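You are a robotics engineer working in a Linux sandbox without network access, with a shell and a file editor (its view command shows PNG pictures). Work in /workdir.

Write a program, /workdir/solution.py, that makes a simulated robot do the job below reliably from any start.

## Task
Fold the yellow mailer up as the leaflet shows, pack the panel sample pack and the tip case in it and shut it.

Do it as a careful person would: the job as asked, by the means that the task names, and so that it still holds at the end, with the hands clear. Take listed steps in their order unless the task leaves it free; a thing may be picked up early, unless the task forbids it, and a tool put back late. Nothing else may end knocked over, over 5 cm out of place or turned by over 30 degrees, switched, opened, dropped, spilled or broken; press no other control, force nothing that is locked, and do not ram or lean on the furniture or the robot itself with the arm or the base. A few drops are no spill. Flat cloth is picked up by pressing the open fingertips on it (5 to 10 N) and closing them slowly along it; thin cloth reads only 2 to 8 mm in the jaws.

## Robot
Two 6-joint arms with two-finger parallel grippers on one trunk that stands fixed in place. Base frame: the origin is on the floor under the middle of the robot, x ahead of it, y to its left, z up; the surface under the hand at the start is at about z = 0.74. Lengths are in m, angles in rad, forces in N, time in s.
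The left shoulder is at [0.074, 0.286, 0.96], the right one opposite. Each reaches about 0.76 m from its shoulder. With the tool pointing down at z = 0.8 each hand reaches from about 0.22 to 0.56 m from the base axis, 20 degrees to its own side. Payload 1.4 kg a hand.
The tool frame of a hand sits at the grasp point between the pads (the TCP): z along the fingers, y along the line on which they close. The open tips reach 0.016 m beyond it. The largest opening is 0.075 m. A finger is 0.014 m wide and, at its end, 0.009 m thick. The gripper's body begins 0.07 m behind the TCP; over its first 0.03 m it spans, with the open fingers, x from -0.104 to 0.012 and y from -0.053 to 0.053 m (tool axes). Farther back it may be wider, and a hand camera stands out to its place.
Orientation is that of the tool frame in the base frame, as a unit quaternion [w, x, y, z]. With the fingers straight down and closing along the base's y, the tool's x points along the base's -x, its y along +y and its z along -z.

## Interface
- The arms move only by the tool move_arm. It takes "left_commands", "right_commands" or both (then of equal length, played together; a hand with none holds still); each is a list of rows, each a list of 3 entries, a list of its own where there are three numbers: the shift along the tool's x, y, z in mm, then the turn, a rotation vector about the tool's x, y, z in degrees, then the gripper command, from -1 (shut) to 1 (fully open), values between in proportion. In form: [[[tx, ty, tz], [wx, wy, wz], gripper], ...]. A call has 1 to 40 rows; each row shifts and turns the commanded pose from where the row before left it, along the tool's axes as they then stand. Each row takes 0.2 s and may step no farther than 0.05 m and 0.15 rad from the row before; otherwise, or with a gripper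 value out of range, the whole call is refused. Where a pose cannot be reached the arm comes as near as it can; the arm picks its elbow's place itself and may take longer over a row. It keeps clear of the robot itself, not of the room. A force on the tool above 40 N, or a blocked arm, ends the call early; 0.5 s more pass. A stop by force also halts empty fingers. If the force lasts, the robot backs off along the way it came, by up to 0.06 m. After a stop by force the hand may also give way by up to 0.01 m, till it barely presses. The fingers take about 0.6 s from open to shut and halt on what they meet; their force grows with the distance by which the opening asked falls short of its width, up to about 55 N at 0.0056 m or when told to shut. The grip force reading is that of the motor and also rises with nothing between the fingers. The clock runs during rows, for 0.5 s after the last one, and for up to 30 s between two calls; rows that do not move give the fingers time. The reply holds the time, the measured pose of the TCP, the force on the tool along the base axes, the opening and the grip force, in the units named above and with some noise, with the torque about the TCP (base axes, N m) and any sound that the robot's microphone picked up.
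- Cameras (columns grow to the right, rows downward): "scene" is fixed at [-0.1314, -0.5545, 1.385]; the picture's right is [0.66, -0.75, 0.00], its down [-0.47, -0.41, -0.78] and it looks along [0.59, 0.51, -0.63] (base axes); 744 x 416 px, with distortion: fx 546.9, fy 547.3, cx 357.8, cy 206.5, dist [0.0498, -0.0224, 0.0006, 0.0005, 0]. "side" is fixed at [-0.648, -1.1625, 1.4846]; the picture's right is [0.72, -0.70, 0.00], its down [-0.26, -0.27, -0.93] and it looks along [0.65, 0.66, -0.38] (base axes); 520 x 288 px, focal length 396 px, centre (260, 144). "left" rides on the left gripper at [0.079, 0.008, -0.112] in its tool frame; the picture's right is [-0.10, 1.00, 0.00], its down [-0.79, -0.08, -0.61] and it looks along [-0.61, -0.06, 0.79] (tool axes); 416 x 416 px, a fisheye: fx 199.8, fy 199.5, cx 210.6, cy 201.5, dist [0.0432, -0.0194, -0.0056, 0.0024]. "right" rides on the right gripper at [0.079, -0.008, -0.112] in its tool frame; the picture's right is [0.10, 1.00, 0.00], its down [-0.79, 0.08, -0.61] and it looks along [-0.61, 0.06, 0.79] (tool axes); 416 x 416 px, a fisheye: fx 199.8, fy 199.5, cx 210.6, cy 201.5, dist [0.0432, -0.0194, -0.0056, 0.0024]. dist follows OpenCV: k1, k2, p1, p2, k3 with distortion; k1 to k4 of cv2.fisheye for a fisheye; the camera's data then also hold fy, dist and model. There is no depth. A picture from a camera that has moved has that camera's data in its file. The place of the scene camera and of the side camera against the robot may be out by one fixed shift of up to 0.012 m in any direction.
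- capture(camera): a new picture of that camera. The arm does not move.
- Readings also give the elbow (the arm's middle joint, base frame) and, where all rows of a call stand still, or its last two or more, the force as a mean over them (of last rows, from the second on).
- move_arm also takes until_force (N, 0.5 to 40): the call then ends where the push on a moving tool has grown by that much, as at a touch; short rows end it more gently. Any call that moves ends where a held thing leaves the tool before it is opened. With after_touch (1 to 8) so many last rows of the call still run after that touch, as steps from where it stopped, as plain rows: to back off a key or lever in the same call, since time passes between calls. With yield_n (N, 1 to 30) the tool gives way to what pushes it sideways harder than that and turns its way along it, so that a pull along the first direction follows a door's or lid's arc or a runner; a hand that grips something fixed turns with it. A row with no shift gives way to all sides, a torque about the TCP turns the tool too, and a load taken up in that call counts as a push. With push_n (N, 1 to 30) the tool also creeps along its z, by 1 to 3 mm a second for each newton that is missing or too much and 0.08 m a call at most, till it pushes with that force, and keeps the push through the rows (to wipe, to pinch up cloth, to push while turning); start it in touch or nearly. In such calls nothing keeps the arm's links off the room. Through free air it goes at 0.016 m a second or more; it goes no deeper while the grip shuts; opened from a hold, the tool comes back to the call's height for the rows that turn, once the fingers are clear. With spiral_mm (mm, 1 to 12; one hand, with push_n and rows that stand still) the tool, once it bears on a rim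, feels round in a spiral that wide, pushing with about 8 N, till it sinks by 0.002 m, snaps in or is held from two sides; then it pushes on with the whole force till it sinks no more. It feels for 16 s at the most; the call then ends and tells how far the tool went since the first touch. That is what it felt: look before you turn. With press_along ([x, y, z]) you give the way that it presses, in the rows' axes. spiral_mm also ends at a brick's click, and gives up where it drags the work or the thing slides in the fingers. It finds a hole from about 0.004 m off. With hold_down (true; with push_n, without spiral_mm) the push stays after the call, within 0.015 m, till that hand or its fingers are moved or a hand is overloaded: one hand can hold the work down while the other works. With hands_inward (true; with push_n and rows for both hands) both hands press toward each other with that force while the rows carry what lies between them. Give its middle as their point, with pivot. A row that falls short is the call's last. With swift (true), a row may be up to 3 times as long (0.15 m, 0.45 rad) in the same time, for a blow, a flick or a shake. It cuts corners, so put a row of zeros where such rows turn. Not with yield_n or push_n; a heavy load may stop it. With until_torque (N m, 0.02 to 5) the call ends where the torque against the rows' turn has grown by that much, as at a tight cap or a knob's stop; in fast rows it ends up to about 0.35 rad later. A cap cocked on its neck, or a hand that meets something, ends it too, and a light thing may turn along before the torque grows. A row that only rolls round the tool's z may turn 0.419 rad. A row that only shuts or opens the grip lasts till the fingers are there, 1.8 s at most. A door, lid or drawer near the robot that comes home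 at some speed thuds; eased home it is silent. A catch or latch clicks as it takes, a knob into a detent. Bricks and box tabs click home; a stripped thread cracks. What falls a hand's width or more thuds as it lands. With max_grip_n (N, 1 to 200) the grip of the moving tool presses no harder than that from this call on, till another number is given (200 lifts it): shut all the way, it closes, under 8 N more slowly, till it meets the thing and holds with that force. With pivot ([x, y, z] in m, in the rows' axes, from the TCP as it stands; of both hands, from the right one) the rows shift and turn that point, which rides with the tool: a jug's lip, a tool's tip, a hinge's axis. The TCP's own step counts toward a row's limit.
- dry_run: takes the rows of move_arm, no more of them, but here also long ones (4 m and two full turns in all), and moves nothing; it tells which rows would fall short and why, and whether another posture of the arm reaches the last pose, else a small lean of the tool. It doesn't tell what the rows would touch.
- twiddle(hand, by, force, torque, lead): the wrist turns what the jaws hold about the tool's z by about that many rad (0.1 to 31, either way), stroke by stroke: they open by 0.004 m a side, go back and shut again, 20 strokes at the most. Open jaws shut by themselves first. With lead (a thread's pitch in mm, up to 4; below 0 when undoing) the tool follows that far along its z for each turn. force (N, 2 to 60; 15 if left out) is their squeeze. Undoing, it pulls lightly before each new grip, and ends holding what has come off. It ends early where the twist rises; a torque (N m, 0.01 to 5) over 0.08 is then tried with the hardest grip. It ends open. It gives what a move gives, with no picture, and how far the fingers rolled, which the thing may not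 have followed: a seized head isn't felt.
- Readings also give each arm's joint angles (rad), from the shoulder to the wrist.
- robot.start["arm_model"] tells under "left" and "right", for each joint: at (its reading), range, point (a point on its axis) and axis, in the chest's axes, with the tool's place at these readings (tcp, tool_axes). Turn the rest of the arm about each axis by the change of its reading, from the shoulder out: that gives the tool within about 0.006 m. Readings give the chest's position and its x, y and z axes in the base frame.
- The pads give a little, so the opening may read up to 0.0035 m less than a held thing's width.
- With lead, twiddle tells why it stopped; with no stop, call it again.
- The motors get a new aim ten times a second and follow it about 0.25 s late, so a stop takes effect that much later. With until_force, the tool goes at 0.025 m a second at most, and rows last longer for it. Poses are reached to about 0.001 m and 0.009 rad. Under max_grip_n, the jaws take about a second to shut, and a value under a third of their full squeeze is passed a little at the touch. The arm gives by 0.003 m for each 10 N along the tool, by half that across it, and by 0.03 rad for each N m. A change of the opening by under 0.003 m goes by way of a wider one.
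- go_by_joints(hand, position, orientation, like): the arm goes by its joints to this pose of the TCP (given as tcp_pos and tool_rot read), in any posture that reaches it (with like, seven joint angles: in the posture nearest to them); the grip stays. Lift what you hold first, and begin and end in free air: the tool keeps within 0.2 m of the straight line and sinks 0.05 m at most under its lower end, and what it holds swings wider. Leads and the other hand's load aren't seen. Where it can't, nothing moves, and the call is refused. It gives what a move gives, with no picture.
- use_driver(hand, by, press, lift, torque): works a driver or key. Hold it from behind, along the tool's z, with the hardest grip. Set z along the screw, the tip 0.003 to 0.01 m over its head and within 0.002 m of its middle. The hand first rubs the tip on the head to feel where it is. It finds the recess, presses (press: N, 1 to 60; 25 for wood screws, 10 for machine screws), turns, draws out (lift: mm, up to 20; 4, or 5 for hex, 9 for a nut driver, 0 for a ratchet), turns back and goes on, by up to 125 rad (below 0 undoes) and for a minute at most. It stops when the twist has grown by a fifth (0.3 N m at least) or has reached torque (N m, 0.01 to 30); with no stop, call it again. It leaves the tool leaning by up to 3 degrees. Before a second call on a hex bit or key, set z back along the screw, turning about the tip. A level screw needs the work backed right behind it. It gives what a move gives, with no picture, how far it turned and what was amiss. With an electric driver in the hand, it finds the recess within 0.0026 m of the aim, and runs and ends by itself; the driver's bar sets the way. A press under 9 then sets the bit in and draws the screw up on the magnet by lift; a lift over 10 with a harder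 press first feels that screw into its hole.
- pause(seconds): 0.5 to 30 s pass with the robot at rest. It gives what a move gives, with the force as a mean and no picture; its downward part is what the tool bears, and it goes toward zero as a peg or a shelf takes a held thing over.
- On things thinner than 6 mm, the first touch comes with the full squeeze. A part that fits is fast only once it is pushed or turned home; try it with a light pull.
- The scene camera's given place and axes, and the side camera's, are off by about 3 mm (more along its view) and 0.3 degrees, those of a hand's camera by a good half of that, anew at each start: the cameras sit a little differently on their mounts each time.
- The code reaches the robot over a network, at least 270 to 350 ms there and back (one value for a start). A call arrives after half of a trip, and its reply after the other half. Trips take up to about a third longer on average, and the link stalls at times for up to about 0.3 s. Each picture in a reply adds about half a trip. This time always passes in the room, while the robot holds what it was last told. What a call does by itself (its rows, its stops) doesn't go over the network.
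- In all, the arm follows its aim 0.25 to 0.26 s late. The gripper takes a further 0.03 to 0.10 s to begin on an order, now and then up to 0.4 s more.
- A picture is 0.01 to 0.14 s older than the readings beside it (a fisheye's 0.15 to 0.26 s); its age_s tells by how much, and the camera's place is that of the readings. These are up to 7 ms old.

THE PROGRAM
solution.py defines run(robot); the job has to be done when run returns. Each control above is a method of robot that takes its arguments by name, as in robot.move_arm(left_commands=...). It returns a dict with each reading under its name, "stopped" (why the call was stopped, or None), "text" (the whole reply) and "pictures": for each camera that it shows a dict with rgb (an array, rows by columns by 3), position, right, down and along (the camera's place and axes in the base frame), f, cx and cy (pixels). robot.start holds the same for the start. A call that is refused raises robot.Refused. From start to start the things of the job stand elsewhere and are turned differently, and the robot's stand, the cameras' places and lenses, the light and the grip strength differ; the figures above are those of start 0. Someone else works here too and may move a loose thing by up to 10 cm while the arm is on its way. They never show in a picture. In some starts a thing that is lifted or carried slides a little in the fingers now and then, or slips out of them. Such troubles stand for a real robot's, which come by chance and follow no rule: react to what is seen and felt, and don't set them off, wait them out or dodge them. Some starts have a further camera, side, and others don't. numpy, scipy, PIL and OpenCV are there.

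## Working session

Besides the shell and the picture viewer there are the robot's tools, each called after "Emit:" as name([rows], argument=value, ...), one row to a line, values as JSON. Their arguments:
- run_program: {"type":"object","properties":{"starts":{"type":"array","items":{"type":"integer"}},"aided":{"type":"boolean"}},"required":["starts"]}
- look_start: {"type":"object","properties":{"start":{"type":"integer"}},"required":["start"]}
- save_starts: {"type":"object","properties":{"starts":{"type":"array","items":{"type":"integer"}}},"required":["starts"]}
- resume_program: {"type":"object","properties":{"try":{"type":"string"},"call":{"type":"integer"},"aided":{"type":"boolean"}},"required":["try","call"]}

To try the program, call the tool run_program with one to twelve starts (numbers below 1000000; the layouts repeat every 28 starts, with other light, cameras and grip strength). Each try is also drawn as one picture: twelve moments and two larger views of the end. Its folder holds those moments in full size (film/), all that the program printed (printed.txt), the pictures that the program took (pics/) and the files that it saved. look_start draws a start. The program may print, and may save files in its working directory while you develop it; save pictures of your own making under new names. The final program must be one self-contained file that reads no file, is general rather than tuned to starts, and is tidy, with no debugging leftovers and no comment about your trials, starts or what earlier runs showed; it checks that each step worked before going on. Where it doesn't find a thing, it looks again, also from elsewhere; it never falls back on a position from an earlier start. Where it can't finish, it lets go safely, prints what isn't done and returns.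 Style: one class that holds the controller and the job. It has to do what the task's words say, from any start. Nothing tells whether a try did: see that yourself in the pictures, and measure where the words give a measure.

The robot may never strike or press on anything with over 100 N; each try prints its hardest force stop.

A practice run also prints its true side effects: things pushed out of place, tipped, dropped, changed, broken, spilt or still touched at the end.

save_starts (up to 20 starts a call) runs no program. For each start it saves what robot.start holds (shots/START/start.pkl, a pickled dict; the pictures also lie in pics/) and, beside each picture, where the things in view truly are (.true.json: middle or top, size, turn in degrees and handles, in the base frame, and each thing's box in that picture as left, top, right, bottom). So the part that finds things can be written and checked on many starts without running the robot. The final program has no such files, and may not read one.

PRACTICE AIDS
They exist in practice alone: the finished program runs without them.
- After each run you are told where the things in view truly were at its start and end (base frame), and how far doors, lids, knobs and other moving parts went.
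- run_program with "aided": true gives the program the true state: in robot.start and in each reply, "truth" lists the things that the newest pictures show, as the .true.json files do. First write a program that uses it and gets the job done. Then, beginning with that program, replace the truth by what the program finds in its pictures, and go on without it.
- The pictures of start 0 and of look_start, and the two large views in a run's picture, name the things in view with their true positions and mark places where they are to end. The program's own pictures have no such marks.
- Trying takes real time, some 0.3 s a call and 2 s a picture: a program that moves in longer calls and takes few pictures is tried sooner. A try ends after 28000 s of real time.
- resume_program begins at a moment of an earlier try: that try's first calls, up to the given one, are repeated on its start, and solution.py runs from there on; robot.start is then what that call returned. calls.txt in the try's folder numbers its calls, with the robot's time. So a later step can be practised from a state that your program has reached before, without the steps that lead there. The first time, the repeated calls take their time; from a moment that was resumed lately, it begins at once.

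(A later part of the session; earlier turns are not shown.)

View /workdir/v/a.png

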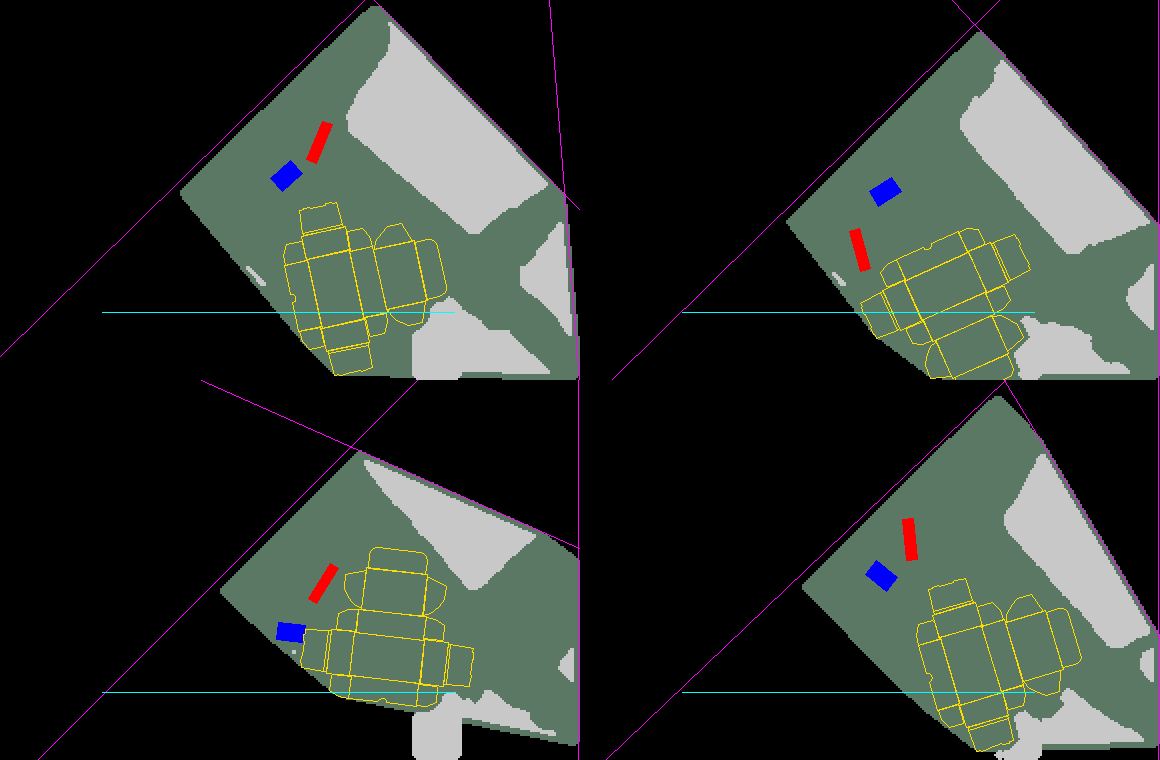

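Emit:
run_program(starts=[112,113,114,124,125,128,129,130,133,135,136,139])

```text
start 112: the program ran to its end; ended at 1489 s after 652 calls; force stops 1, the hardest at 40 N; side effects: none; picture: runs/100_start112/film.png
truly, at the start (base frame, m): yellow mailer middle [0.332, -0.103, 0.741], turned 138.0 degrees; panel sample pack middle [0.489, 0.055, 0.749], turned 30.0 degrees; yellow mailer inside top [0.329, -0.106, 0.743], turned 138.0 degrees; tip case middle [0.597, -0.129, 0.748], turned 121.0 degrees; yellow mailer left back ear middle [0.358, -0.236, 0.741], turned to 0.0 degrees (shut 90.0, open 0.0); yellow mailer back wall middle [0.276, -0.165, 0.741], turned to -0.0 degrees (shut 90.0, open 0.0); yellow mailer left outer wall middle [0.42, -0.182, 0.741], turned to -0.0 degrees (shut 90.0, open 0.0); yellow mailer left lid wing middle [0.294, -0.292, 0.741], turned to 0.0 degrees (shut 90.0, open 0.0); yellow mailer left wall top middle [0.444, -0.204, 0.741], turned to 0.0 degrees (shut 90.0, open 0.0); yellow mailer lid middle [0.221, -0.226, 0.741], turned to -0.0 degrees (shut 90.0, open 0.0); yellow mailer left inner wall middle [0.468, -0.225, 0.741], turned to 0.0 degrees (shut 90.0, open 0.0); yellow mailer right front ear middle [0.307, 0.031, 0.741], turned to -0.0 degrees (shut 90.0, open 0.0); yellow mailer left front ear middle [0.468, -0.115, 0.741], turned to -0.0 degrees (shut 90.0, open 0.0); yellow mailer right wall top middle [0.22, -0.002, 0.741], turned to -0.0 degrees (shut 90.0, open 0.0); yellow mailer right inner wall middle [0.196, 0.02, 0.741], turned to -0.0 degrees (shut 90.0, open 0.0); yellow mailer right outer wall middle [0.245, -0.024, 0.741], turned to -0.0 degrees (shut 90.0, open 0.0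)
truly, at the end (base frame, m): yellow mailer middle [0.406, -0.202, 0.741], turned -88.0 degrees; panel sample pack middle [0.392, -0.205, 0.752], turned 92.0 degrees; yellow mailer inside top [0.41, -0.202, 0.743], turned -88.0 degrees; tip case middle [0.441, -0.204, 0.751], turned 91.0 degrees; yellow mailer right wall top middle [0.409, -0.288, 0.801], turned to 89.3 degrees (shut 90.0, open 0.0); driver card middle [0.191, -0.424, 0.76], turned -130.0 degrees; yellow mailer right front ear middle [0.377, -0.289, 0.771], turned to 89.4 degrees (shut 90.0, open 0.0); brake nut middle [0.117, -0.371, 0.747], turned -135.0 degrees; yellow mailer right lid wing middle [0.413, -0.276, 0.777], turned to 97.8 degrees (shut 90.0, open 0.0); yellow mailer right outer wall middle [0.409, -0.291, 0.771], turned to 89.5 degrees (shut 90.0, open 0.0); yellow mailer right inner wall middle [0.409, -0.284, 0.772], turned to 90.0 degrees (shut 90.0, open 0.0); yellow mailer front wall middle [0.35, -0.205, 0.771], turned to 85.6 degrees (shut 90.0, open 0.0); yellow mailer lid middle [0.41, -0.202, 0.798], turned to 94.9 degrees (shut 90.0, open 0.0); yellow mailer tuck flap middle [0.356, -0.204, 0.77], turned to 84.1 degrees (shut 90.0, open 0.0); wire spool middle [0.124, -0.477, 0.757], turned -135.0 degrees; yellow mailer right back ear middle [0.441, -0.286, 0.771], turned to 89.4 degrees (shut 90.0, open 0.0)
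truly, parts that move: yellow mailer left back ear turns from 90 (shut) to 0 (open) degrees: 0 at the start, 0 to 0 on the way, 0 at the end; yellow mailer back wall turns from 90 (shut) to 0 (open) degrees: -0 at the start, -0 to -0 on the way, -0 at the end; yellow mailer left outer wall turns from 90 (shut) to 0 (open) degrees: -0 at the start, -0 to -0 on the way, 0 at the end; yellow mailer left lid wing turns from 90 (shut) to 0 (open) degrees: 0 at the start, 0 to 0 on the way, 0 at the end; yellow mailer left wall top turns from 90 (shut) to 0 (open) degrees: 0 at the start, 0 to 0 on the way, 0 at the end; yellow mailer lid turns from 90 (shut) to 0 (open) degrees: -0 at the start, -0 to -0 on the way, -0 at the end; yellow mailer left inner wall turns from 90 (shut) to 0 (open) degrees: 0 at the start, 0 to 0 on the way, 0 at the end; yellow mailer right front ear turns from 90 (shut) to 0 (open) degrees: -0 at the start, -0 to -0 on the way, 0 at the end
While folding the left back ear: the left arm fell short.
The mailer is folded, packed and shut.

start 113: the program ran to its end; ended at 1238 s after 551 calls; force stops 1, the hardest at 40 N; side effects: none; picture: runs/100_start113/film.png
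truly, at the start (base frame, m): yellow mailer middle [0.287, -0.122, 0.741], turned -132.0 degrees; panel sample pack middle [0.623, -0.005, 0.749], turned -141.0 degrees; yellow mailer inside top [0.29, -0.125, 0.743], turned -132.0 degrees; tip case middle [0.505, -0.025, 0.748], turned 100.0 degrees; yellow mailer right lid wing middle [0.344, -0.307, 0.741], turned to 0.0 degrees (shut 90.0, open 0.0); yellow mailer left front ear middle [0.299, 0.013, 0.741], turned to -0.0 degrees (shut 90.0, open 0.0); yellow mailer lid middle [0.41, -0.234, 0.741], turned to -0.0 degrees (shut 90.0, open 0.0); yellow mailer tuck flap middle [0.468, -0.286, 0.741], turned to -0.0 degrees (shut 90.0, open 0.0); yellow mailer right back ear middle [0.275, -0.258, 0.741], turned to 0.0 degrees (shut 90.0, open 0.0); yellow mailer front wall middle [0.225, -0.067, 0.741], turned to 0.0 degrees (shut 90.0, open 0.0); yellow mailer back wall middle [0.349, -0.179, 0.741], turned to -0.0 degrees (shut 90.0, open 0.0); yellow mailer left outer wall middle [0.366, -0.035, 0.741], turned to -0.0 degrees (shut 90.0, open 0.0); yellow mailer left wall top middle [0.388, -0.011, 0.741], turned to 0.0 degrees (shut 90.0, open 0.0); yellow mailer left inner wall middle [0.41, 0.013, 0.741], turned to 0.0 degrees (shut 90.0, open 0.0); yellow mailer left lid wing middle [0.476, -0.161, 0.741], turned to 0.0 degrees (shut 90.0, open 0.0); yellow mailer right outer wall middle [0.208, -0.21, 0.741], turned to -0.0 degrees (shut 90.0, open 0.0)
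truly, at the end (base frame, m): yellow mailer middle [0.422, -0.126, 0.741], turned -86.0 degrees; panel sample pack middle [0.407, -0.134, 0.752], turned -85.0 degrees; yellow mailer inside top [0.426, -0.126, 0.743], turned -86.0 degrees; tip case middle [0.455, -0.126, 0.751], turned -85.0 degrees; driver card middle [0.191, -0.424, 0.76], turned -130.0 degrees; yellow mailer right wall top middle [0.428, -0.211, 0.801], turned to 90.5 degrees (shut 90.0, open 0.0); brake nut middle [0.117, -0.371, 0.747], turned -135.0 degrees; yellow mailer right front ear middle [0.395, -0.213, 0.772], turned to 89.4 degrees (shut 90.0, open 0.0); wire spool middle [0.124, -0.477, 0.757], turned -135.0 degrees; yellow mailer right outer wall middle [0.428, -0.214, 0.771], turned to 89.5 degrees (shut 90.0, open 0.0); yellow mailer right inner wall middle [0.428, -0.207, 0.771], turned to 88.8 degrees (shut 90.0, open 0.0); yellow mailer right lid wing middle [0.432, -0.199, 0.777], turned to 98.0 degrees (shut 90.0, open 0.0); yellow mailer front wall middle [0.365, -0.13, 0.771], turned to 84.4 degrees (shut 90.0, open 0.0); yellow mailer tuck flap middle [0.372, -0.13, 0.77], turned to 83.6 degrees (shut 90.0, open 0.0); yellow mailer lid middle [0.426, -0.126, 0.798], turned to 95.4 degrees (shut 90.0, open 0.0); pressure washer middle [0.046, -0.414, 0.744], turned -135.0 degrees
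truly, parts that move: yellow mailer right lid wing turns from 90 (shut) to 0 (open) degrees: 0 at the start, 0 to 0 on the way, 0 at the end; yellow mailer left front ear turns from 90 (shut) to 0 (open) degrees: -0 at the start, -0 to -0 on the way, 0 at the end; yellow mailer lid turns from 90 (shut) to 0 (open) degrees: -0 at the start, -0 to -0 on the way, -0 at the end; yellow mailer tuck flap turns from 90 (shut) to 0 (open) degrees: -0 at the start, -0 to -0 on the way, -0 at the end; yellow mailer right back ear turns from 90 (shut) to 0 (open) degrees: 0 at the start, 0 to 0 on the way, -0 at the end; yellow mailer front wall turns from 90 (shut) to 0 (open) degrees: 0 at the start, 0 to 0 on the way, 0 at the end; yellow mailer back wall turns from 90 (shut) to 0 (open) degrees: -0 at the start, -0 to -0 on the way, -0 at the end; yellow mailer left outer wall turns from 90 (shut) to 0 (open) degrees: -0 at the start, -0 to -0 on the way, 0 at the end
The mailer is folded, packed and shut.

start 114: the program ran to its end; ended at 1454 s after 657 calls; force stops 1, the hardest at 40 N; side effects: none; picture: runs/100_start114/film.png
truly, at the start (base frame, m): yellow mailer middle [0.264, -0.273, 0.741], turned -97.0 degrees; panel sample pack middle [0.328, -0.032, 0.749], turned 83.0 degrees; yellow mailer inside top [0.268, -0.274, 0.743], turned -97.0 degrees; tip case middle [0.451, -0.114, 0.748], turned 148.0 degrees; yellow mailer right back ear middle [0.333, -0.391, 0.741], turned to 0.0 degrees (shut 90.0, open 0.0); yellow mailer left inner wall middle [0.285, -0.091, 0.741], turned to 0.0 degrees (shut 90.0, open 0.0); yellow mailer right outer wall middle [0.251, -0.391, 0.741], turned to -0.0 degrees (shut 90.0, open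 0.0); yellow mailer right lid wing middle [0.418, -0.39, 0.741], turned to 0.0 degrees (shut 90.0, open 0.0); yellow mailer right wall top middle [0.247, -0.423, 0.741], turned to 0.0 degrees (shut 90.0, open 0.0); yellow mailer left wall top middle [0.281, -0.123, 0.741], turned to 0.0 degrees (shut 90.0, open 0.0); yellow mailer back wall middle [0.347, -0.283, 0.741], turned to -0.0 degrees (shut 90.0, open 0.0); yellow mailer right inner wall middle [0.243, -0.455, 0.741], turned to 0.0 degrees (shut 90.0, open 0.0); yellow mailer left outer wall middle [0.278, -0.156, 0.741], turned to 0.0 degrees (shut 90.0, open 0.0); yellow mailer lid middle [0.428, -0.292, 0.741], turned to -0.0 degrees (shut 90.0, open 0.0); yellow mailer left front ear middle [0.195, -0.156, 0.741], turned to -0.0 degrees (shut 90.0, open 0.0); yellow mailer right front ear middle [0.17, -0.372, 0.741], turned to -0.0 degrees (shut 90.0, open 0.0)
truly, at the end (base frame, m): yellow mailer middle [0.397, -0.142, 0.741], turned -83.0 degrees; panel sample pack middle [0.382, -0.147, 0.752], turned 98.0 degrees; yellow mailer inside top [0.401, -0.141, 0.743], turned -83.0 degrees; tip case middle [0.434, -0.143, 0.751], turned -82.0 degrees; yellow mailer right wall top middle [0.408, -0.226, 0.801], turned to 80.0 degrees (shut 90.0, open 0.0); yellow mailer right front ear middle [0.375, -0.23, 0.772], turned to 89.5 degrees (shut 90.0, open 0.0); yellow mailer right lid wing middle [0.407, -0.216, 0.777], turned to 95.1 degrees (shut 90.0, open 0.0); yellow mailer right outer wall middle [0.408, -0.23, 0.771], turned to 89.6 degrees (shut 90.0, open 0.0); yellow mailer right inner wall middle [0.407, -0.223, 0.773], turned to 99.2 degrees (shut 90.0, open 0.0); yellow mailer front wall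 middle [0.34, -0.149, 0.771], turned to 83.6 degrees (shut 90.0, open 0.0); yellow mailer lid middle [0.397, -0.142, 0.798], turned to 91.2 degrees (shut 90.0, open 0.0); yellow mailer tuck flap middle [0.346, -0.148, 0.77], turned to 88.2 degrees (shut 90.0, open 0.0); driver card middle [0.156, -0.53, 0.76], turned -130.0 degrees; yellow mailer right back ear middle [0.437, -0.222, 0.769], turned to 89.5 degrees (shut 90.0, open 0.0); brake nut middle [0.081, -0.477, 0.747], turned -135.0 degrees; yellow mailer left wall top middle [0.386, -0.057, 0.801], turned to 84.6 degrees (shut 90.0, open 0.0)
truly, parts that move: yellow mailer right back ear turns from 90 (shut) to 0 (open) degrees: 0 at the start, 0 to 0 on the way, 0 at the end; yellow mailer left inner wall turns from 90 (shut) to 0 (open) degrees: 0 at the start, 0 to 0 on the way, 0 at the end; yellow mailer right outer wall turns from 90 (shut) to 0 (open) degrees: -0 at the start, -0 to -0 on the way, -0 at the end; yellow mailer right lid wing turns from 90 (shut) to 0 (open) degrees: 0 at the start, 0 to 0 on the way, 0 at the end; yellow mailer right wall top turns from 90 (shut) to 0 (open) degrees: 0 at the start, 0 to 0 on the way, 0 at the end; yellow mailer left wall top turns from 90 (shut) to 0 (open) degrees: 0 at the start, 0 to 0 on the way, 0 at the end; yellow mailer back wall turns from 90 (shut) to 0 (open) degrees: -0 at the start, -0 to -0 on the way, -0 at the end; yellow mailer right inner wall turns from 90 (shut) to 0 (open) degrees: 0 at the start, 0 to 0 on the way, 0 at the end
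While raising the front wall: stopped in row 1 (right hand): the force on the tool passed its limit at 40 N (the readings are from after the stop).
While folding the back wall: the tip case has moved.
While packing the tip case: the tip case has moved.
While packing the tip case: the tip case has moved.
The mailer is folded, packed and shut.

start 124: the program ran to its end; ended at 3152 s after 683 calls; force stops 2, the hardest at 40 N; side effects: none; picture: runs/100_start124/film.png
truly, at the start (base frame, m): yellow mailer middle [0.345, -0.197, 0.741], turned 159.0 degrees; panel sample pack middle [0.386, 0.01, 0.749], turned -131.0 degrees; yellow mailer inside top [0.344, -0.2, 0.743], turned 159.0 degrees; tip case middle [0.537, 0.001, 0.748], turned 105.0 degrees; yellow mailer right front ear middle [0.274, -0.081, 0.741], turned to -0.0 degrees (shut 90.0, open 0.0); yellow mailer back wall middle [0.315, -0.275, 0.741], turned to 0.0 degrees (shut 90.0, open 0.0); yellow mailer lid middle [0.285, -0.351, 0.741], turned to -0.0 degrees (shut 90.0, open 0.0); yellow mailer left back ear middle [0.417, -0.313, 0.741], turned to 0.0 degrees (shut 90.0, open 0.0); yellow mailer right wall top middle [0.205, -0.142, 0.741], turned to 0.0 degrees (shut 90.0, open 0.0); yellow mailer front wall middle [0.376, -0.119, 0.741], turned to 0.0 degrees (shut 90.0, open 0.0); yellow mailer left lid wing middle [0.377, -0.387, 0.741], turned to 0.0 degrees (shut 90.0, open 0.0); yellow mailer right back ear middle [0.214, -0.234, 0.741], turned to 0.0 degrees (shut 90.0, open 0.0); yellow mailer right outer wall middle [0.235, -0.154, 0.741], turned to 0.0 degrees (shut 90.0, open 0.0); yellow mailer right inner wall middle [0.175, -0.13, 0.741],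 turned to 0.0 degrees (shut 90.0, open 0.0); yellow mailer right lid wing middle [0.193, -0.315, 0.741], turned to 0.0 degrees (shut 90.0, open 0.0); yellow mailer tuck flap middle [0.257, -0.424, 0.741], turned to -0.0 degrees (shut 90.0, open 0.0)
truly, at the end (base frame, m): yellow mailer middle [0.429, -0.004, 0.792], turned -94.0 degrees; panel sample pack middle [0.384, -0.478, 0.749], turned 120.0 degrees; yellow mailer inside top [0.432, -0.004, 0.789], turned -94.0 degrees; tip case middle [0.249, -0.476, 0.748], turned -82.0 degrees; yellow mailer left front ear middle [0.393, 0.107, 0.858], turned to -10.5 degrees (shut 90.0, open 0.0); driver card middle [0.156, -0.46, 0.76], turned -130.0 degrees; yellow mailer right front ear middle [0.381, -0.11, 0.861], turned to 1.1 degrees (shut 90.0, open 0.0); yellow mailer left inner wall middle [0.443, 0.179, 0.792], turned to 0.1 degrees (shut 90.0, open 0.0); yellow mailer left wall top middle [0.44, 0.147, 0.792], turned to 0.1 degrees (shut 90.0, open 0.0); brake nut middle [0.081, -0.407, 0.747], turned -135.0 degrees; yellow mailer right inner wall middle [0.416, -0.187, 0.792], turned to -0.0 degrees (shut 90.0, open 0.0); yellow mailer front wall middle [0.388, -0.001, 0.862], turned to -26.6 degrees (shut 90.0, open 0.0); yellow mailer left outer wall middle [0.438, 0.114, 0.792], turned to 0.8 degrees (shut 90.0, open 0.0); yellow mailer right wall top middle [0.419, -0.154, 0.792], turned to -0.1 degrees (shut 90.0, open 0.0); wire spool middle [0.088, -0.513, 0.757], turned -135.0 degrees; yellow mailer right outer wall middle [0.421, -0.122, 0.792], turned to -0.1 degrees (shut 90.0, open 0.0)
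truly, parts that move: yellow mailer right front ear turns from 90 (shut) to 0 (open) degrees: -0 at the start, -0 to -0 on the way, 0 at the end; yellow mailer back wall turns from 90 (shut) to 0 (open) degrees: 0 at the start, 0 to 0 on the way, 0 at the end; yellow mailer lid turns from 90 (shut) to 0 (open) degrees: -0 at the start, -0 to -0 on the way, -0 at the end; yellow mailer left back ear turns from 90 (shut) to 0 (open) degrees: 0 at the start, 0 to 0 on the way, 0 at the end; yellow mailer right wall top turns from 90 (shut) to 0 (open) degrees: 0 at the start, 0 to 0 on the way, 0 at the end; yellow mailer front wall turns from 90 (shut) to 0 (open) degrees: 0 at the start, 0 to 0.2 on the way, 0.2 at the end; yellow mailer left lid wing turns from 90 (shut) to 0 (open) degrees: 0 at the start, 0 to 0 on the way, 0 at the end; yellow mailer right back ear turns from 90 (shut) to 0 (open) degrees: 0 at the start, 0 to 0 on the way, 0 at the end
While folding the back wall: stopped in row 12 (right hand): the force on the tool passed its limit at 40 N (the readings are from after the stop).
While folding the back wall: the mailer does not look as it should.
While folding the back wall: the mailer has moved.
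While folding the back wall: the mailer has moved.
While folding the back wall: the mailer has moved.
While folding the back wall: the mailer is not in sight.
While folding the back wall: the mailer is not in sight.
While folding the back wall: the mailer is not in sight.
While folding the back wall: the mailer is not in sight.
While folding the back wall: the mailer is not in sight.
While folding the back wall: the mailer is not in sight.
While folding the back wall: the mailer is not in sight.
While folding the back wall: the mailer is not in sight.
While folding the back wall: the mailer is not in sight.
Not done: folding the back wall, folding the front wall, folding the left back ear, folding the left front ear, folding the right back ear, folding the right front ear, rolling the right wall, rolling the left wall, packing the tip case, packing the sample pack, folding the right wing, folding the tuck flap, folding the left wing, shutting the lid

start 125: the program ran to its end; ended at 1255 s after 561 calls; force stops 0; side effects: none; picture: runs/100_start125/film.png
truly, at the start (base frame, m): yellow mailer middle [0.309, -0.202, 0.741], turned -170.0 degrees; panel sample pack middle [0.581, -0.087, 0.749], turned -70.0 degrees; yellow mailer inside top [0.31, -0.206, 0.743], turned -170.0 degrees; tip case middle [0.615, 0.028, 0.748], turned 167.0 degrees; yellow mailer back wall middle [0.324, -0.284, 0.741], turned to -0.0 degrees (shut 90.0, open 0.0); yellow mailer front wall middle [0.294, -0.12, 0.741], turned to 0.0 degrees (shut 90.0, open 0.0); yellow mailer right back ear middle [0.217, -0.302, 0.741], turned to 0.0 degrees (shut 90.0, open 0.0); yellow mailer right outer wall middle [0.193, -0.223, 0.741], turned to -0.0 degrees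 (shut 90.0, open 0.0); yellow mailer lid middle [0.339, -0.365, 0.741], turned to -0.0 degrees (shut 90.0, open 0.0); yellow mailer left front ear middle [0.402, -0.102, 0.741], turned to -0.0 degrees (shut 90.0, open 0.0); yellow mailer right lid wing middle [0.242, -0.383, 0.741], turned to 0.0 degrees (shut 90.0, open 0.0); yellow mailer right front ear middle [0.188, -0.141, 0.741], turned to -0.0 degrees (shut 90.0, open 0.0); yellow mailer right wall top middle [0.161, -0.229, 0.741], turned to 0.0 degrees (shut 90.0, open 0.0); yellow mailer left back ear middle [0.431, -0.264, 0.741], turned to 0.0 degrees (shut 90.0, open 0.0); yellow mailer left outer wall middle [0.425, -0.181, 0.741], turned to -0.0 degrees (shut 90.0, open 0.0); yellow mailer right inner wall middle [0.129, -0.235, 0.741], turned to 0.0 degrees (shut 90.0, open 0.0)
truly, at the end (base frame, m): yellow mailer middle [0.406, -0.098, 0.741], turned -91.0 degrees; panel sample pack middle [0.39, -0.103, 0.752], turned -91.0 degrees; yellow mailer inside top [0.41, -0.098, 0.743], turned -91.0 degrees; tip case middle [0.441, -0.103, 0.751], turned -91.0 degrees; driver card middle [0.226, -0.46, 0.76], turned -130.0 degrees; brake nut middle [0.152, -0.407, 0.747], turned -135.0 degrees; wire spool middle [0.159, -0.513, 0.757], turned -135.0 degrees; yellow mailer right wall top middle [0.404, -0.183, 0.801], turned to 87.5 degrees (shut 90.0, open 0.0); brake disc middle [0.057, -0.361, 0.744], turned -135.0 degrees; pressure washer middle [0.081, -0.449, 0.744], turned -135.0 degrees; yellow mailer right front ear middle [0.374, -0.183, 0.769], turned to 89.5 degrees (shut 90.0, open 0.0); yellow mailer right outer wall middle [0.404, -0.186, 0.771], turned to 89.5 degrees (shut 90.0,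 open 0.0); yellow mailer right inner wall middle [0.405, -0.179, 0.772], turned to 91.8 degrees (shut 90.0, open 0.0); yellow mailer right lid wing middle [0.407, -0.173, 0.777], turned to 96.4 degrees (shut 90.0, open 0.0); yellow mailer right back ear middle [0.435, -0.184, 0.77], turned to 89.5 degrees (shut 90.0, open 0.0); feed gear middle [0.0, -0.396, 0.744], turned -135.0 degrees
truly, parts that move: yellow mailer back wall turns from 90 (shut) to 0 (open) degrees: -0 at the start, -0 to -0 on the way, -0 at the end; yellow mailer front wall turns from 90 (shut) to 0 (open) degrees: 0 at the start, 0 to 0 on the way, 0 at the end; yellow mailer right back ear turns from 90 (shut) to 0 (open) degrees: 0 at the start, 0 to 0 on the way, 0 at the end; yellow mailer right outer wall turns from 90 (shut) to 0 (open) degrees: -0 at the start, -0 to -0 on the way, 0 at the end; yellow mailer lid turns from 90 (shut) to 0 (open) degrees: -0 at the start, -0 to -0 on the way, -0 at the end; yellow mailer left front ear turns from 90 (shut) to 0 (open) degrees: -0 at the start, -0 to -0 on the way, 0 at the end; yellow mailer right lid wing turns from 90 (shut) to 0 (open) degrees: 0 at the start, 0 to 0 on the way, 0 at the end; yellow mailer right front ear turns from 90 (shut) to 0 (open) degrees: -0 at the start, -0 to -0 on the way, 0 at the end
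The mailer is folded, packed and shut.

start 128: the program ran to its end; ended at 2248 s after 475 calls; force stops 1, the hardest at 48 N; side effects: none; picture: runs/100_start128/film.png
truly, at the start (base frame, m): yellow mailer middle [0.308, -0.127, 0.741], turned -136.0 degrees; panel sample pack middle [0.489, 0.072, 0.749], turned -80.0 degrees; yellow mailer inside top [0.311, -0.13, 0.743], turned -136.0 degrees; tip case middle [0.524, -0.039, 0.748], turned -121.0 degrees; yellow mailer left front ear middle [0.33, 0.007, 0.741], turned to -0.0 degrees (shut 90.0, open 0.0); yellow mailer front wall middle [0.251, -0.067, 0.741], turned to 0.0 degrees (shut 90.0, open 0.0); yellow mailer left outer wall middle [0.393, -0.045, 0.741], turned to -0.0 degrees (shut 90.0, open 0.0); yellow mailer right back ear middle [0.287, -0.262, 0.741], turned to 0.0 degrees (shut 90.0, open 0.0); yellow mailer left wall top middle [0.417, -0.023, 0.741], turned to 0.0 degrees (shut 90.0, open 0.0); yellow mailer back wall middle [0.366, -0.187, 0.741], turned to -0.0 degrees (shut 90.0, open 0.0); yellow mailer right lid wing middle [0.352, -0.315, 0.741], turned to 0.0 degrees (shut 90.0, open 0.0); yellow mailer left inner wall middle [0.44, 0.0, 0.741], turned to 0.0 degrees (shut 90.0, open 0.0); yellow mailer right outer wall middle [0.223, -0.209, 0.741], turned to -0.0 degrees (shut 90.0, open 0.0); yellow mailer lid middle [0.423, -0.247, 0.741], turned to -0.0 degrees (shut 90.0, open 0.0); yellow mailer right wall top middle [0.199, -0.231, 0.741], turned to 0.0 degrees (shut 90.0, open 0.0); yellow mailer right front ear middle [0.173, -0.143, 0.741], turned to -0.0 degrees (shut 90.0, open 0.0)
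truly, at the end (base frame, m): yellow mailer middle [0.449, -0.095, 0.782], turned -80.0 degrees; panel sample pack middle [0.229, -0.455, 0.749], turned 60.0 degrees; yellow mailer inside top [0.453, -0.094, 0.78], turned -80.0 degrees; tip case middle [0.302, -0.473, 0.748], turned 61.0 degrees; yellow mailer right front ear middle [0.431, -0.208, 0.85], turned to 7.0 degrees (shut 90.0, open 0.0); driver card middle [0.156, -0.46, 0.76], turned -130.0 degrees; brake nut middle [0.081, -0.407, 0.747], turned -135.0 degrees; yellow mailer front wall middle [0.41, -0.102, 0.851], turned to 36.2 degrees (shut 90.0, open 0.0); wire spool middle [0.088, -0.513, 0.757], turned -135.0 degrees; leaflet middle [0.489, -0.5, 0.873], turned -129.0 degrees; yellow mailer right inner wall middle [0.48, -0.275, 0.782], turned to -0.0 degrees (shut 90.0, open 0.0); yellow mailer left front ear middle [0.392, 0.006, 0.85], turned to -0.8 degrees (shut 90.0, open 0.0); yellow mailer left inner wall middle [0.419, 0.086, 0.782], turned to -0.0 degrees (shut 90.0, open 0.0); yellow mailer right outer wall middle [0.469, -0.211, 0.782], turned to 0.4 degrees (shut 90.0, open 0.0); brake disc middle [-0.014, -0.361, 0.744], turned -135.0 degrees; yellow mailer left wall top middle [0.424, 0.054, 0.782], turned to -0.0 degrees (shut 90.0, open 0.0)
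truly, parts that move: yellow mailer left front ear turns from 90 (shut) to 0 (open) degrees: -0 at the start, -0 to -0 on the way, 0 at the end; yellow mailer front wall turns from 90 (shut) to 0 (open) degrees: 0 at the start, 0 to 64.3 on the way, 64.3 at the end; yellow mailer left outer wall turns from 90 (shut) to 0 (open) degrees: -0 at the start, -0 to 0.3 on the way, 0.3 at the end; yellow mailer right back ear turns from 90 (shut) to 0 (open) degrees: 0 at the start, 0 to 0 on the way, 0 at the end; yellow mailer left wall top turns from 90 (shut) to 0 (open) degrees: 0 at the start, 0 to 0 on the way, -0 at the end; yellow mailer back wall turns from 90 (shut) to 0 (open) degrees: -0 at the start, -0 to -0 on the way, -0 at the end; yellow mailer right lid wing turns from 90 (shut) to 0 (open) degrees: 0 at the start, 0 to 0 on the way, 0 at the end; yellow mailer left inner wall turns from 90 (shut) to 0 (open) degrees: 0 at the start, 0 to 0 on the way, -0 at the end
While folding the back wall: stopped in row 1 (right hand): the force on the tool passed its limit at 48 N (the readings are from after the stop).
While folding the back wall: the mailer does not look as it should.
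While folding the back wall: the mailer does not look as it should.
While folding the back wall: the mailer does not look as it should.
While folding the back wall: the mailer does not look as it should.
While folding the back wall: the mailer does not look as it should.
While folding the back wall: the mailer does not look as it should.
While folding the back wall: the mailer does not look as it should.
While folding the back wall: the mailer does not look as it should.
While folding the back wall: the mailer does not look as it should.
While folding the back wall: the mailer does not look as it should.
While folding the back wall: the mailer has moved.
While folding the back wall: the mailer has moved.
While folding the back wall: the mailer has moved.
Not done: folding the back wall, folding the front wall, folding the left back ear, folding the left front ear, folding the right back ear, folding the right front ear, rolling the right wall, rolling the left wall, packing the tip case, packing the sample pack, folding the right wing, folding the tuck flap, folding the left wing, shutting the lid

start 129: the program ran to its end; ended at 1260 s after 567 calls; force stops 1, the hardest at 40 N; side effects: none; picture: runs/100_start129/film.png
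truly, at the start (base frame, m): yellow mailer middle [0.313, -0.295, 0.741], turned -126.0 degrees; panel sample pack middle [0.494, 0.061, 0.749], turned 113.0 degrees; yellow mailer inside top [0.316, -0.297, 0.743], turned -126.0 degrees; tip case middle [0.649, -0.11, 0.748], turned 110.0 degrees; yellow mailer front wall middle [0.245, -0.246, 0.741], turned to 0.0 degrees (shut 90.0, open 0.0); yellow mailer right front ear middle [0.182, -0.335, 0.741], turned to -0.0 degrees (shut 90.0, open 0.0); yellow mailer right outer wall middle [0.243, -0.39, 0.741], turned to -0.0 degrees (shut 90.0, open 0.0); yellow mailer right wall top middle [0.224, -0.417, 0.741], turned to 0.0 degrees (shut 90.0, open 0.0); yellow mailer back wall middle [0.38, -0.344, 0.741], turned to -0.0 degrees (shut 90.0, open 0.0); yellow mailer right back ear middle [0.315, -0.431, 0.741], turned to 0.0 degrees (shut 90.0, open 0.0); yellow mailer right inner wall middle [0.205, -0.443, 0.741], turned to 0.0 degrees (shut 90.0, open 0.0); yellow mailer left front ear middle [0.31, -0.159, 0.741], turned to -0.0 degrees (shut 90.0, open 0.0); yellow mailer left outer wall middle [0.382, -0.199, 0.741], turned to -0.0 degrees (shut 90.0, open 0.0); brake nut middle [0.152, -0.477, 0.747], turned -135.0 degrees; yellow mailer left back ear middle [0.443, -0.255, 0.741], turned to 0.0 degrees (shut 90.0, open 0.0); yellow mailer left wall top middle [0.401, -0.173, 0.741], turned to 0.0 degrees (shut 90.0, open 0.0)
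truly, at the end (base frame, m): yellow mailer middle [0.44, -0.225, 0.741], turned -96.0 degrees; panel sample pack middle [0.437, -0.233, 0.752], turned -96.0 degrees; yellow mailer inside top [0.444, -0.225, 0.743], turned -96.0 degrees; tip case middle [0.473, -0.233, 0.751], turned -95.0 degrees; yellow mailer right wall top middle [0.432, -0.31, 0.801], turned to 90.2 degrees (shut 90.0, open 0.0); yellow mailer right front ear middle [0.399, -0.306, 0.772], turned to 89.4 degrees (shut 90.0, open 0.0); yellow mailer right lid wing middle [0.436, -0.298, 0.777], turned to 101.1 degrees (shut 90.0, open 0.0); yellow mailer right outer wall middle [0.431, -0.313, 0.771], turned to 89.5 degrees (shut 90.0, open 0.0); yellow mailer front wall middle [0.384, -0.219, 0.771], turned to 84.3 degrees (shut 90.0, open 0.0); yellow mailer right inner wall middle [0.432, -0.306, 0.772], turned to 89.1 degrees (shut 90.0, open 0.0); yellow mailer tuck flap middle [0.39, -0.22, 0.77], turned to 85.4 degrees (shut 90.0, open 0.0); yellow mailer lid middle [0.443, -0.225, 0.798], turned to 93.8 degrees (shut 90.0, open 0.0); brake nut middle [0.152, -0.477, 0.747], turned -135.0 degrees; driver card middle [0.226, -0.53, 0.76], turned -130.0 degrees; yellow mailer right back ear middle [0.462, -0.313, 0.77], turned to 89.5 degrees (shut 90.0, open 0.0); brake disc middle [0.057, -0.431, 0.744], turned -135.0 degrees
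truly, parts that move: yellow mailer front wall turns from 90 (shut) to 0 (open) degrees: 0 at the start, 0 to 17.6 on the way, 17.6 at the end; yellow mailer right front ear turns from 90 (shut) to 0 (open) degrees: -0 at the start, -0 to -0 on the way, -0 at the end; yellow mailer right outer wall turns from 90 (shut) to 0 (open) degrees: -0 at the start, -0 to -0 on the way, -0 at the end; yellow mailer right wall top turns from 90 (shut) to 0 (open) degrees: 0 at the start, 0 to 0 on the way, 0 at the end; yellow mailer back wall turns from 90 (shut) to 0 (open) degrees: -0 at the start, -0 to -0 on the way, -0 at the end; yellow mailer right back ear turns from 90 (shut) to 0 (open) degrees: 0 at the start, 0 to 0 on the way, 0 at the end; yellow mailer right inner wall turns from 90 (shut) to 0 (open) degrees: 0 at the start, 0 to 0 on the way, 0 at the end; yellow mailer left front ear turns from 90 (shut) to 0 (open) degrees: -0 at the start, -0 to -0 on the way, 0 at the end
While raising the front wall: stopped in row 1 (right hand): the force on the tool passed its limit at 40 N (the readings are from after the stop).
The mailer is folded, packed and shut.

start 130: the program ran to its end; ended at 1342 s after 593 calls; force stops 0; side effects: none; picture: runs/100_start130/film.png
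truly, at the start (base frame, m): yellow mailer middle [0.314, -0.193, 0.741], turned -93.0 degrees; panel sample pack middle [0.445, 0.128, 0.749], turned -23.0 degrees; yellow mailer inside top [0.318, -0.193, 0.743], turned -93.0 degrees; tip case middle [0.557, -0.006, 0.748], turned -94.0 degrees; yellow mailer left inner wall middle [0.324, -0.01, 0.741], turned to 0.0 degrees (shut 90.0, open 0.0); yellow mailer left wall top middle [0.322, -0.042, 0.741], turned to 0.0 degrees (shut 90.0, open 0.0); yellow mailer back wall middle [0.398, -0.197, 0.741], turned to -0.0 degrees (shut 90.0, open 0.0); yellow mailer right outer wall middle [0.308, -0.311, 0.741], turned to -0.0 degrees (shut 90.0, open 0.0); yellow mailer front wall middle [0.231, -0.188, 0.741], turned to 0.0 degrees (shut 90.0, open 0.0); yellow mailer right back ear middle [0.391, -0.306, 0.741], turned to 0.0 degrees (shut 90.0, open 0.0); yellow mailer left outer wall middle [0.321, -0.075, 0.741], turned to -0.0 degrees (shut 90.0, open 0.0); yellow mailer right wall top middle [0.306, -0.344, 0.741], turned to 0.0 degrees (shut 90.0, open 0.0); yellow mailer left back ear middle [0.402, -0.089, 0.741], turned to 0.0 degrees (shut 90.0, open 0.0); yellow mailer right front ear middle [0.227, -0.297, 0.741], turned to -0.0 degrees (shut 90.0, open 0.0); yellow mailer lid middle [0.48, -0.202, 0.741], turned to -0.0 degrees (shut 90.0, open 0.0); yellow mailer left front ear middle [0.238, -0.08, 0.741], turned to -0.0 degrees (shut 90.0, open 0.0)
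truly, at the end (base frame, m): yellow mailer middle [0.396, -0.199, 0.741], turned -90.0 degrees; panel sample pack middle [0.384, -0.204, 0.752], turned 91.0 degrees; yellow mailer inside top [0.4, -0.199, 0.743], turned -90.0 degrees; tip case middle [0.436, -0.203, 0.751], turned -90.0 degrees; yellow mailer right wall top middle [0.397, -0.284, 0.801], turned to 90.3 degrees (shut 90.0, open 0.0); yellow mailer right front ear middle [0.365, -0.284, 0.771], turned to 89.4 degrees (shut 90.0, open 0.0); yellow mailer right lid wing middle [0.401, -0.272, 0.777], turned to 99.1 degrees (shut 90.0, open 0.0); yellow mailer right outer wall middle [0.397, -0.287, 0.771], turned to 89.5 degrees (shut 90.0, open 0.0); yellow mailer right inner wall middle [0.397, -0.28, 0.771], turned to 89.0 degrees (shut 90.0, open 0.0); driver card middle [0.156, -0.46, 0.76], turned -130.0 degrees; yellow mailer front wall middle [0.34, -0.199, 0.771], turned to 85.9 degrees (shut 90.0, open 0.0); yellow mailer lid middle [0.4, -0.199, 0.798], turned to 94.4 degrees (shut 90.0, open 0.0); yellow mailer tuck flap middle [0.347, -0.199, 0.77], turned to 84.7 degrees (shut 90.0, open 0.0); brake nut middle [0.081, -0.407, 0.747], turned -135.0 degrees; wire spool middle [0.088, -0.513, 0.757], turned -135.0 degrees; yellow mailer left wall top middle [0.396, -0.114, 0.801], turned to 88.3 degrees (shut 90.0, open 0.0)
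truly, parts that move: yellow mailer left inner wall turns from 90 (shut) to 0 (open) degrees: 0 at the start, 0 to 0 on the way, 0 at the end; yellow mailer left wall top turns from 90 (shut) to 0 (open) degrees: 0 at the start, 0 to 0 on the way, 0 at the end; yellow mailer back wall turns from 90 (shut) to 0 (open) degrees: -0 at the start, -0 to -0 on the way, -0 at the end; yellow mailer right outer wall turns from 90 (shut) to 0 (open) degrees: -0 at the start, -0 to -0 on the way, -0 at the end; yellow mailer front wall turns from 90 (shut) to 0 (open) degrees: 0 at the start, 0 to 0 on the way, 0 at the end; yellow mailer right back ear turns from 90 (shut) to 0 (open) degrees: 0 at the start, 0 to 0 on the way, 0 at the end; yellow mailer left outer wall turns from 90 (shut) to 0 (open) degrees: -0 at the start, -0 to -0 on the way, -0 at the end; yellow mailer right wall top turns from 90 (shut) to 0 (open) degrees: 0 at the start, 0 to 0 on the way, 0 at the end
While packing the sample pack: stopped in row 1 (left hand): the held thing left the tool.
The mailer is folded, packed and shut.

start 133: the program ran to its end; ended at 2239 s after 1019 calls; force stops 3, the hardest at 53 N; side effects: none; picture: runs/100_start133/film.png
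truly, at the start (base frame, m): yellow mailer middle [0.238, -0.217, 0.741], turned 114.0 degrees; panel sample pack middle [0.477, -0.065, 0.749], turned -57.0 degrees; yellow mailer inside top [0.234, -0.219, 0.743], turned 114.0 degrees; tip case middle [0.329, -0.004, 0.748], turned -165.0 degrees; yellow mailer right front ear middle [0.269, -0.085, 0.741], turned to -0.0 degrees (shut 90.0, open 0.0); yellow mailer right wall top middle [0.177, -0.08, 0.741], turned to -0.0 degrees (shut 90.0, open 0.0); yellow mailer right inner wall middle [0.164, -0.05, 0.741], turned to -0.0 degrees (shut 90.0, open 0.0); yellow mailer right outer wall middle [0.19, -0.11, 0.741], turned to -0.0 degrees (shut 90.0, open 0.0); yellow mailer front wall middle [0.314, -0.184, 0.741], turned to 0.0 degrees (shut 90.0, open 0.0); yellow mailer left outer wall middle [0.286, -0.325, 0.741], turned to -0.0 degrees (shut 90.0, open 0.0); yellow mailer left back ear middle [0.207, -0.35, 0.741], turned to 0.0 degrees (shut 90.0, open 0.0); yellow mailer left wall top middle [0.3, -0.355, 0.741], turned to 0.0 degrees (shut 90.0, open 0.0); yellow mailer left inner wall middle [0.313, -0.385, 0.741], turned to 0.0 degrees (shut 90.0, open 0.0); yellow mailer left front ear middle [0.357, -0.283, 0.741], turned to -0.0 degrees (shut 90.0, open 0.0); yellow mailer back wall middle [0.162, -0.252, 0.741], turned to -0.0 degrees (shut 90.0, open 0.0); yellow mailer left lid wing middle [0.127, -0.375, 0.741], turned to 0.0 degrees (shut 90.0, open 0.0)
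truly, at the end (base frame, m): yellow mailer middle [0.373, -0.093, 0.741], turned -90.0 degrees; panel sample pack middle [0.222, -0.016, 0.749], turned -1.0 degrees; yellow mailer inside top [0.377, -0.093, 0.743], turned -90.0 degrees; tip case middle [0.256, -0.479, 0.748], turned 101.0 degrees; yellow mailer right inner wall middle [0.373, -0.201, 0.815], turned to 23.5 degrees (shut 90.0, open 0.0); yellow mailer right wall top middle [0.374, -0.22, 0.789], turned to 56.0 degrees (shut 90.0, open 0.0); yellow mailer right lid wing middle [0.445, -0.192, 0.852], turned to 0.1 degrees (shut 90.0, open 0.0); yellow mailer right front ear middle [0.34, -0.179, 0.772], turned to 88.2 degrees (shut 90.0, open 0.0); yellow mailer right outer wall middle [0.373, -0.201, 0.764], turned to 48.5 degrees (shut 90.0, open 0.0); yellow mailer tuck flap middle [0.457, -0.093, 0.929], turned to 0.2 degrees (shut 90.0, open 0.0); driver card middle [0.12, -0.495, 0.76], turned -130.0 degrees; yellow mailer left lid wing middle [0.444, 0.006, 0.852], turned to 0.5 degrees (shut 90.0, open 0.0); yellow mailer right back ear middle [0.408, -0.18, 0.773], turned to 86.3 degrees (shut 90.0, open 0.0); yellow mailer left inner wall middle [0.372, 0.09, 0.743], turned to 0.3 degrees (shut 90.0, open 0.0); brake nut middle [0.046, -0.442, 0.747], turned -135.0 degrees; yellow mailer lid middle [0.445, -0.093, 0.852], turned to 0.1 degrees (shut 90.0, open 0.0)
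truly, parts that move: yellow mailer right front ear turns from 90 (shut) to 0 (open) degrees: -0 at the start, -0 to -0 on the way, -0 at the end; yellow mailer right wall top turns from 90 (shut) to 0 (open) degrees: -0 at the start, -0 to -0 on the way, -0 at the end; yellow mailer right inner wall turns from 90 (shut) to 0 (open) degrees: -0 at the start, -0 to -0 on the way, -0 at the end; yellow mailer right outer wall turns from 90 (shut) to 0 (open) degrees: -0 at the start, -0 to -0 on the way, -0 at the end; yellow mailer front wall turns from 90 (shut) to 0 (open) degrees: 0 at the start, 0 to 35 on the way, 13.9 at the end; yellow mailer left outer wall turns from 90 (shut) to 0 (open) degrees: -0 at the start, -0 to 0.4 on the way, 0.4 at the end; yellow mailer left back ear turns from 90 (shut) to 0 (open) degrees: 0 at the start, 0 to 0 on the way, 0 at the end; yellow mailer left wall top turns from 90 (shut) to 0 (open) degrees: 0 at the start, 0 to 0 on the way, 0 at the end
While raising the front wall: stopped in row 1 (right hand): the force on the tool passed its limit at 40 N (the readings are from after the stop).
While raising the front wall: stopped in row 1 (right hand): the force on the tool passed its limit at 40 N (the readings are from after the stop).
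While folding the back wall: stopped in row 5 (right hand): the held thing left the tool.
While rolling the right wall: the right arm fell short.
While rolling the right wall: the mailer does not look as it should.
While rolling the right wall: the mailer does not look as it should.
While rolling the right wall: the mailer does not look as it should.
While rolling the right wall: the mailer does not look as it should.
While rolling the right wall: the mailer does not look as it should.
While rolling the right wall: the mailer does not look as it should.
While rolling the right wall: the mailer does not look as it should.
While rolling the right wall: the mailer does not look as it should.
While rolling the right wall: the mailer does not look as it should.
While rolling the right wall: the mailer does not look as it should.
While rolling the right wall: the mailer does not look as it should.
While rolling the right wall: the mailer does not look as it should.
While rolling the right wall: the mailer does not look as it should.
Not done: rolling the right wall, rolling the left wall, packing the tip case, packing the sample pack, folding the right wing, folding the tuck flap, folding the left wing, shutting the lid

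start 135: the program ran to its end; ended at 1322 s after 562 calls; force stops 0; side effects: none; picture: runs/100_start135/film.png
truly, at the start (base frame, m): yellow mailer middle [0.296, -0.217, 0.741], turned 12.0 degrees; panel sample pack middle [0.584, -0.087, 0.749], turned 38.0 degrees; yellow mailer inside top [0.295, -0.213, 0.743], turned 12.0 degrees; tip case middle [0.492, 0.032, 0.748], turned 39.0 degrees; yellow mailer tuck flap middle [0.243, 0.021, 0.741], turned to -0.0 degrees (shut 90.0, open 0.0); yellow mailer lid middle [0.26, -0.056, 0.741], turned to -0.0 degrees (shut 90.0, open 0.0); yellow mailer right lid wing middle [0.356, -0.034, 0.741], turned to 0.0 degrees (shut 90.0, open 0.0); yellow mailer front wall middle [0.314, -0.299, 0.741], turned to 0.0 degrees (shut 90.0, open 0.0); yellow mailer left lid wing middle [0.164, -0.077, 0.741], turned to 0.0 degrees (shut 90.0, open 0.0); yellow mailer back wall middle [0.278, -0.136, 0.741], turned to -0.0 degrees (shut 90.0, open 0.0); yellow mailer left front ear middle [0.208, -0.321, 0.741], turned to -0.0 degrees (shut 90.0, open 0.0); yellow mailer left outer wall middle [0.181, -0.243, 0.741], turned to -0.0 degrees (shut 90.0, open 0.0); yellow mailer right back ear middle [0.384, -0.114, 0.741], turned to 0.0 degrees (shut 90.0, open 0.0); yellow mailer right front ear middle [0.42, -0.274, 0.741], turned to -0.0 degrees (shut 90.0, open 0.0); yellow mailer left wall top middle [0.149, -0.25, 0.741], turned to 0.0 degrees (shut 90.0, open 0.0); yellow mailer right outer wall middle [0.411, -0.192, 0.741], turned to -0.0 degrees (shut 90.0, open 0.0)
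truly, at the end (base frame, m): yellow mailer middle [0.405, -0.125, 0.741], turned -84.0 degrees; panel sample pack middle [0.388, -0.13, 0.752], turned 96.0 degrees; yellow mailer inside top [0.409, -0.124, 0.743], turned -84.0 degrees; tip case middle [0.437, -0.126, 0.751], turned 95.0 degrees; driver card middle [0.156, -0.46, 0.76], turned -130.0 degrees; yellow mailer right wall top middle [0.414, -0.21, 0.801], turned to 90.3 degrees (shut 90.0, open 0.0); yellow mailer right front ear middle [0.382, -0.213, 0.771], turned to 89.4 degrees (shut 90.0, open 0.0); brake nut middle [0.081, -0.407, 0.747], turned -135.0 degrees; yellow mailer right outer wall middle [0.414, -0.213, 0.771], turned to 89.5 degrees (shut 90.0, open 0.0); yellow mailer right inner wall middle [0.413, -0.206, 0.772], turned to 89.0 degrees (shut 90.0, open 0.0); yellow mailer right lid wing middle [0.418, -0.198, 0.777], turned to 98.2 degrees (shut 90.0, open 0.0); yellow mailer front wall middle [0.349, -0.131, 0.771], turned to 85.9 degrees (shut 90.0, open 0.0); wire spool middle [0.088, -0.513, 0.757], turned -135.0 degrees; yellow mailer tuck flap middle [0.356, -0.13, 0.77], turned to 83.0 degrees (shut 90.0, open 0.0); yellow mailer lid middle [0.41, -0.124, 0.798], turned to 95.9 degrees (shut 90.0, open 0.0); pressure washer middle [0.011, -0.449, 0.744], turned -135.0 degrees
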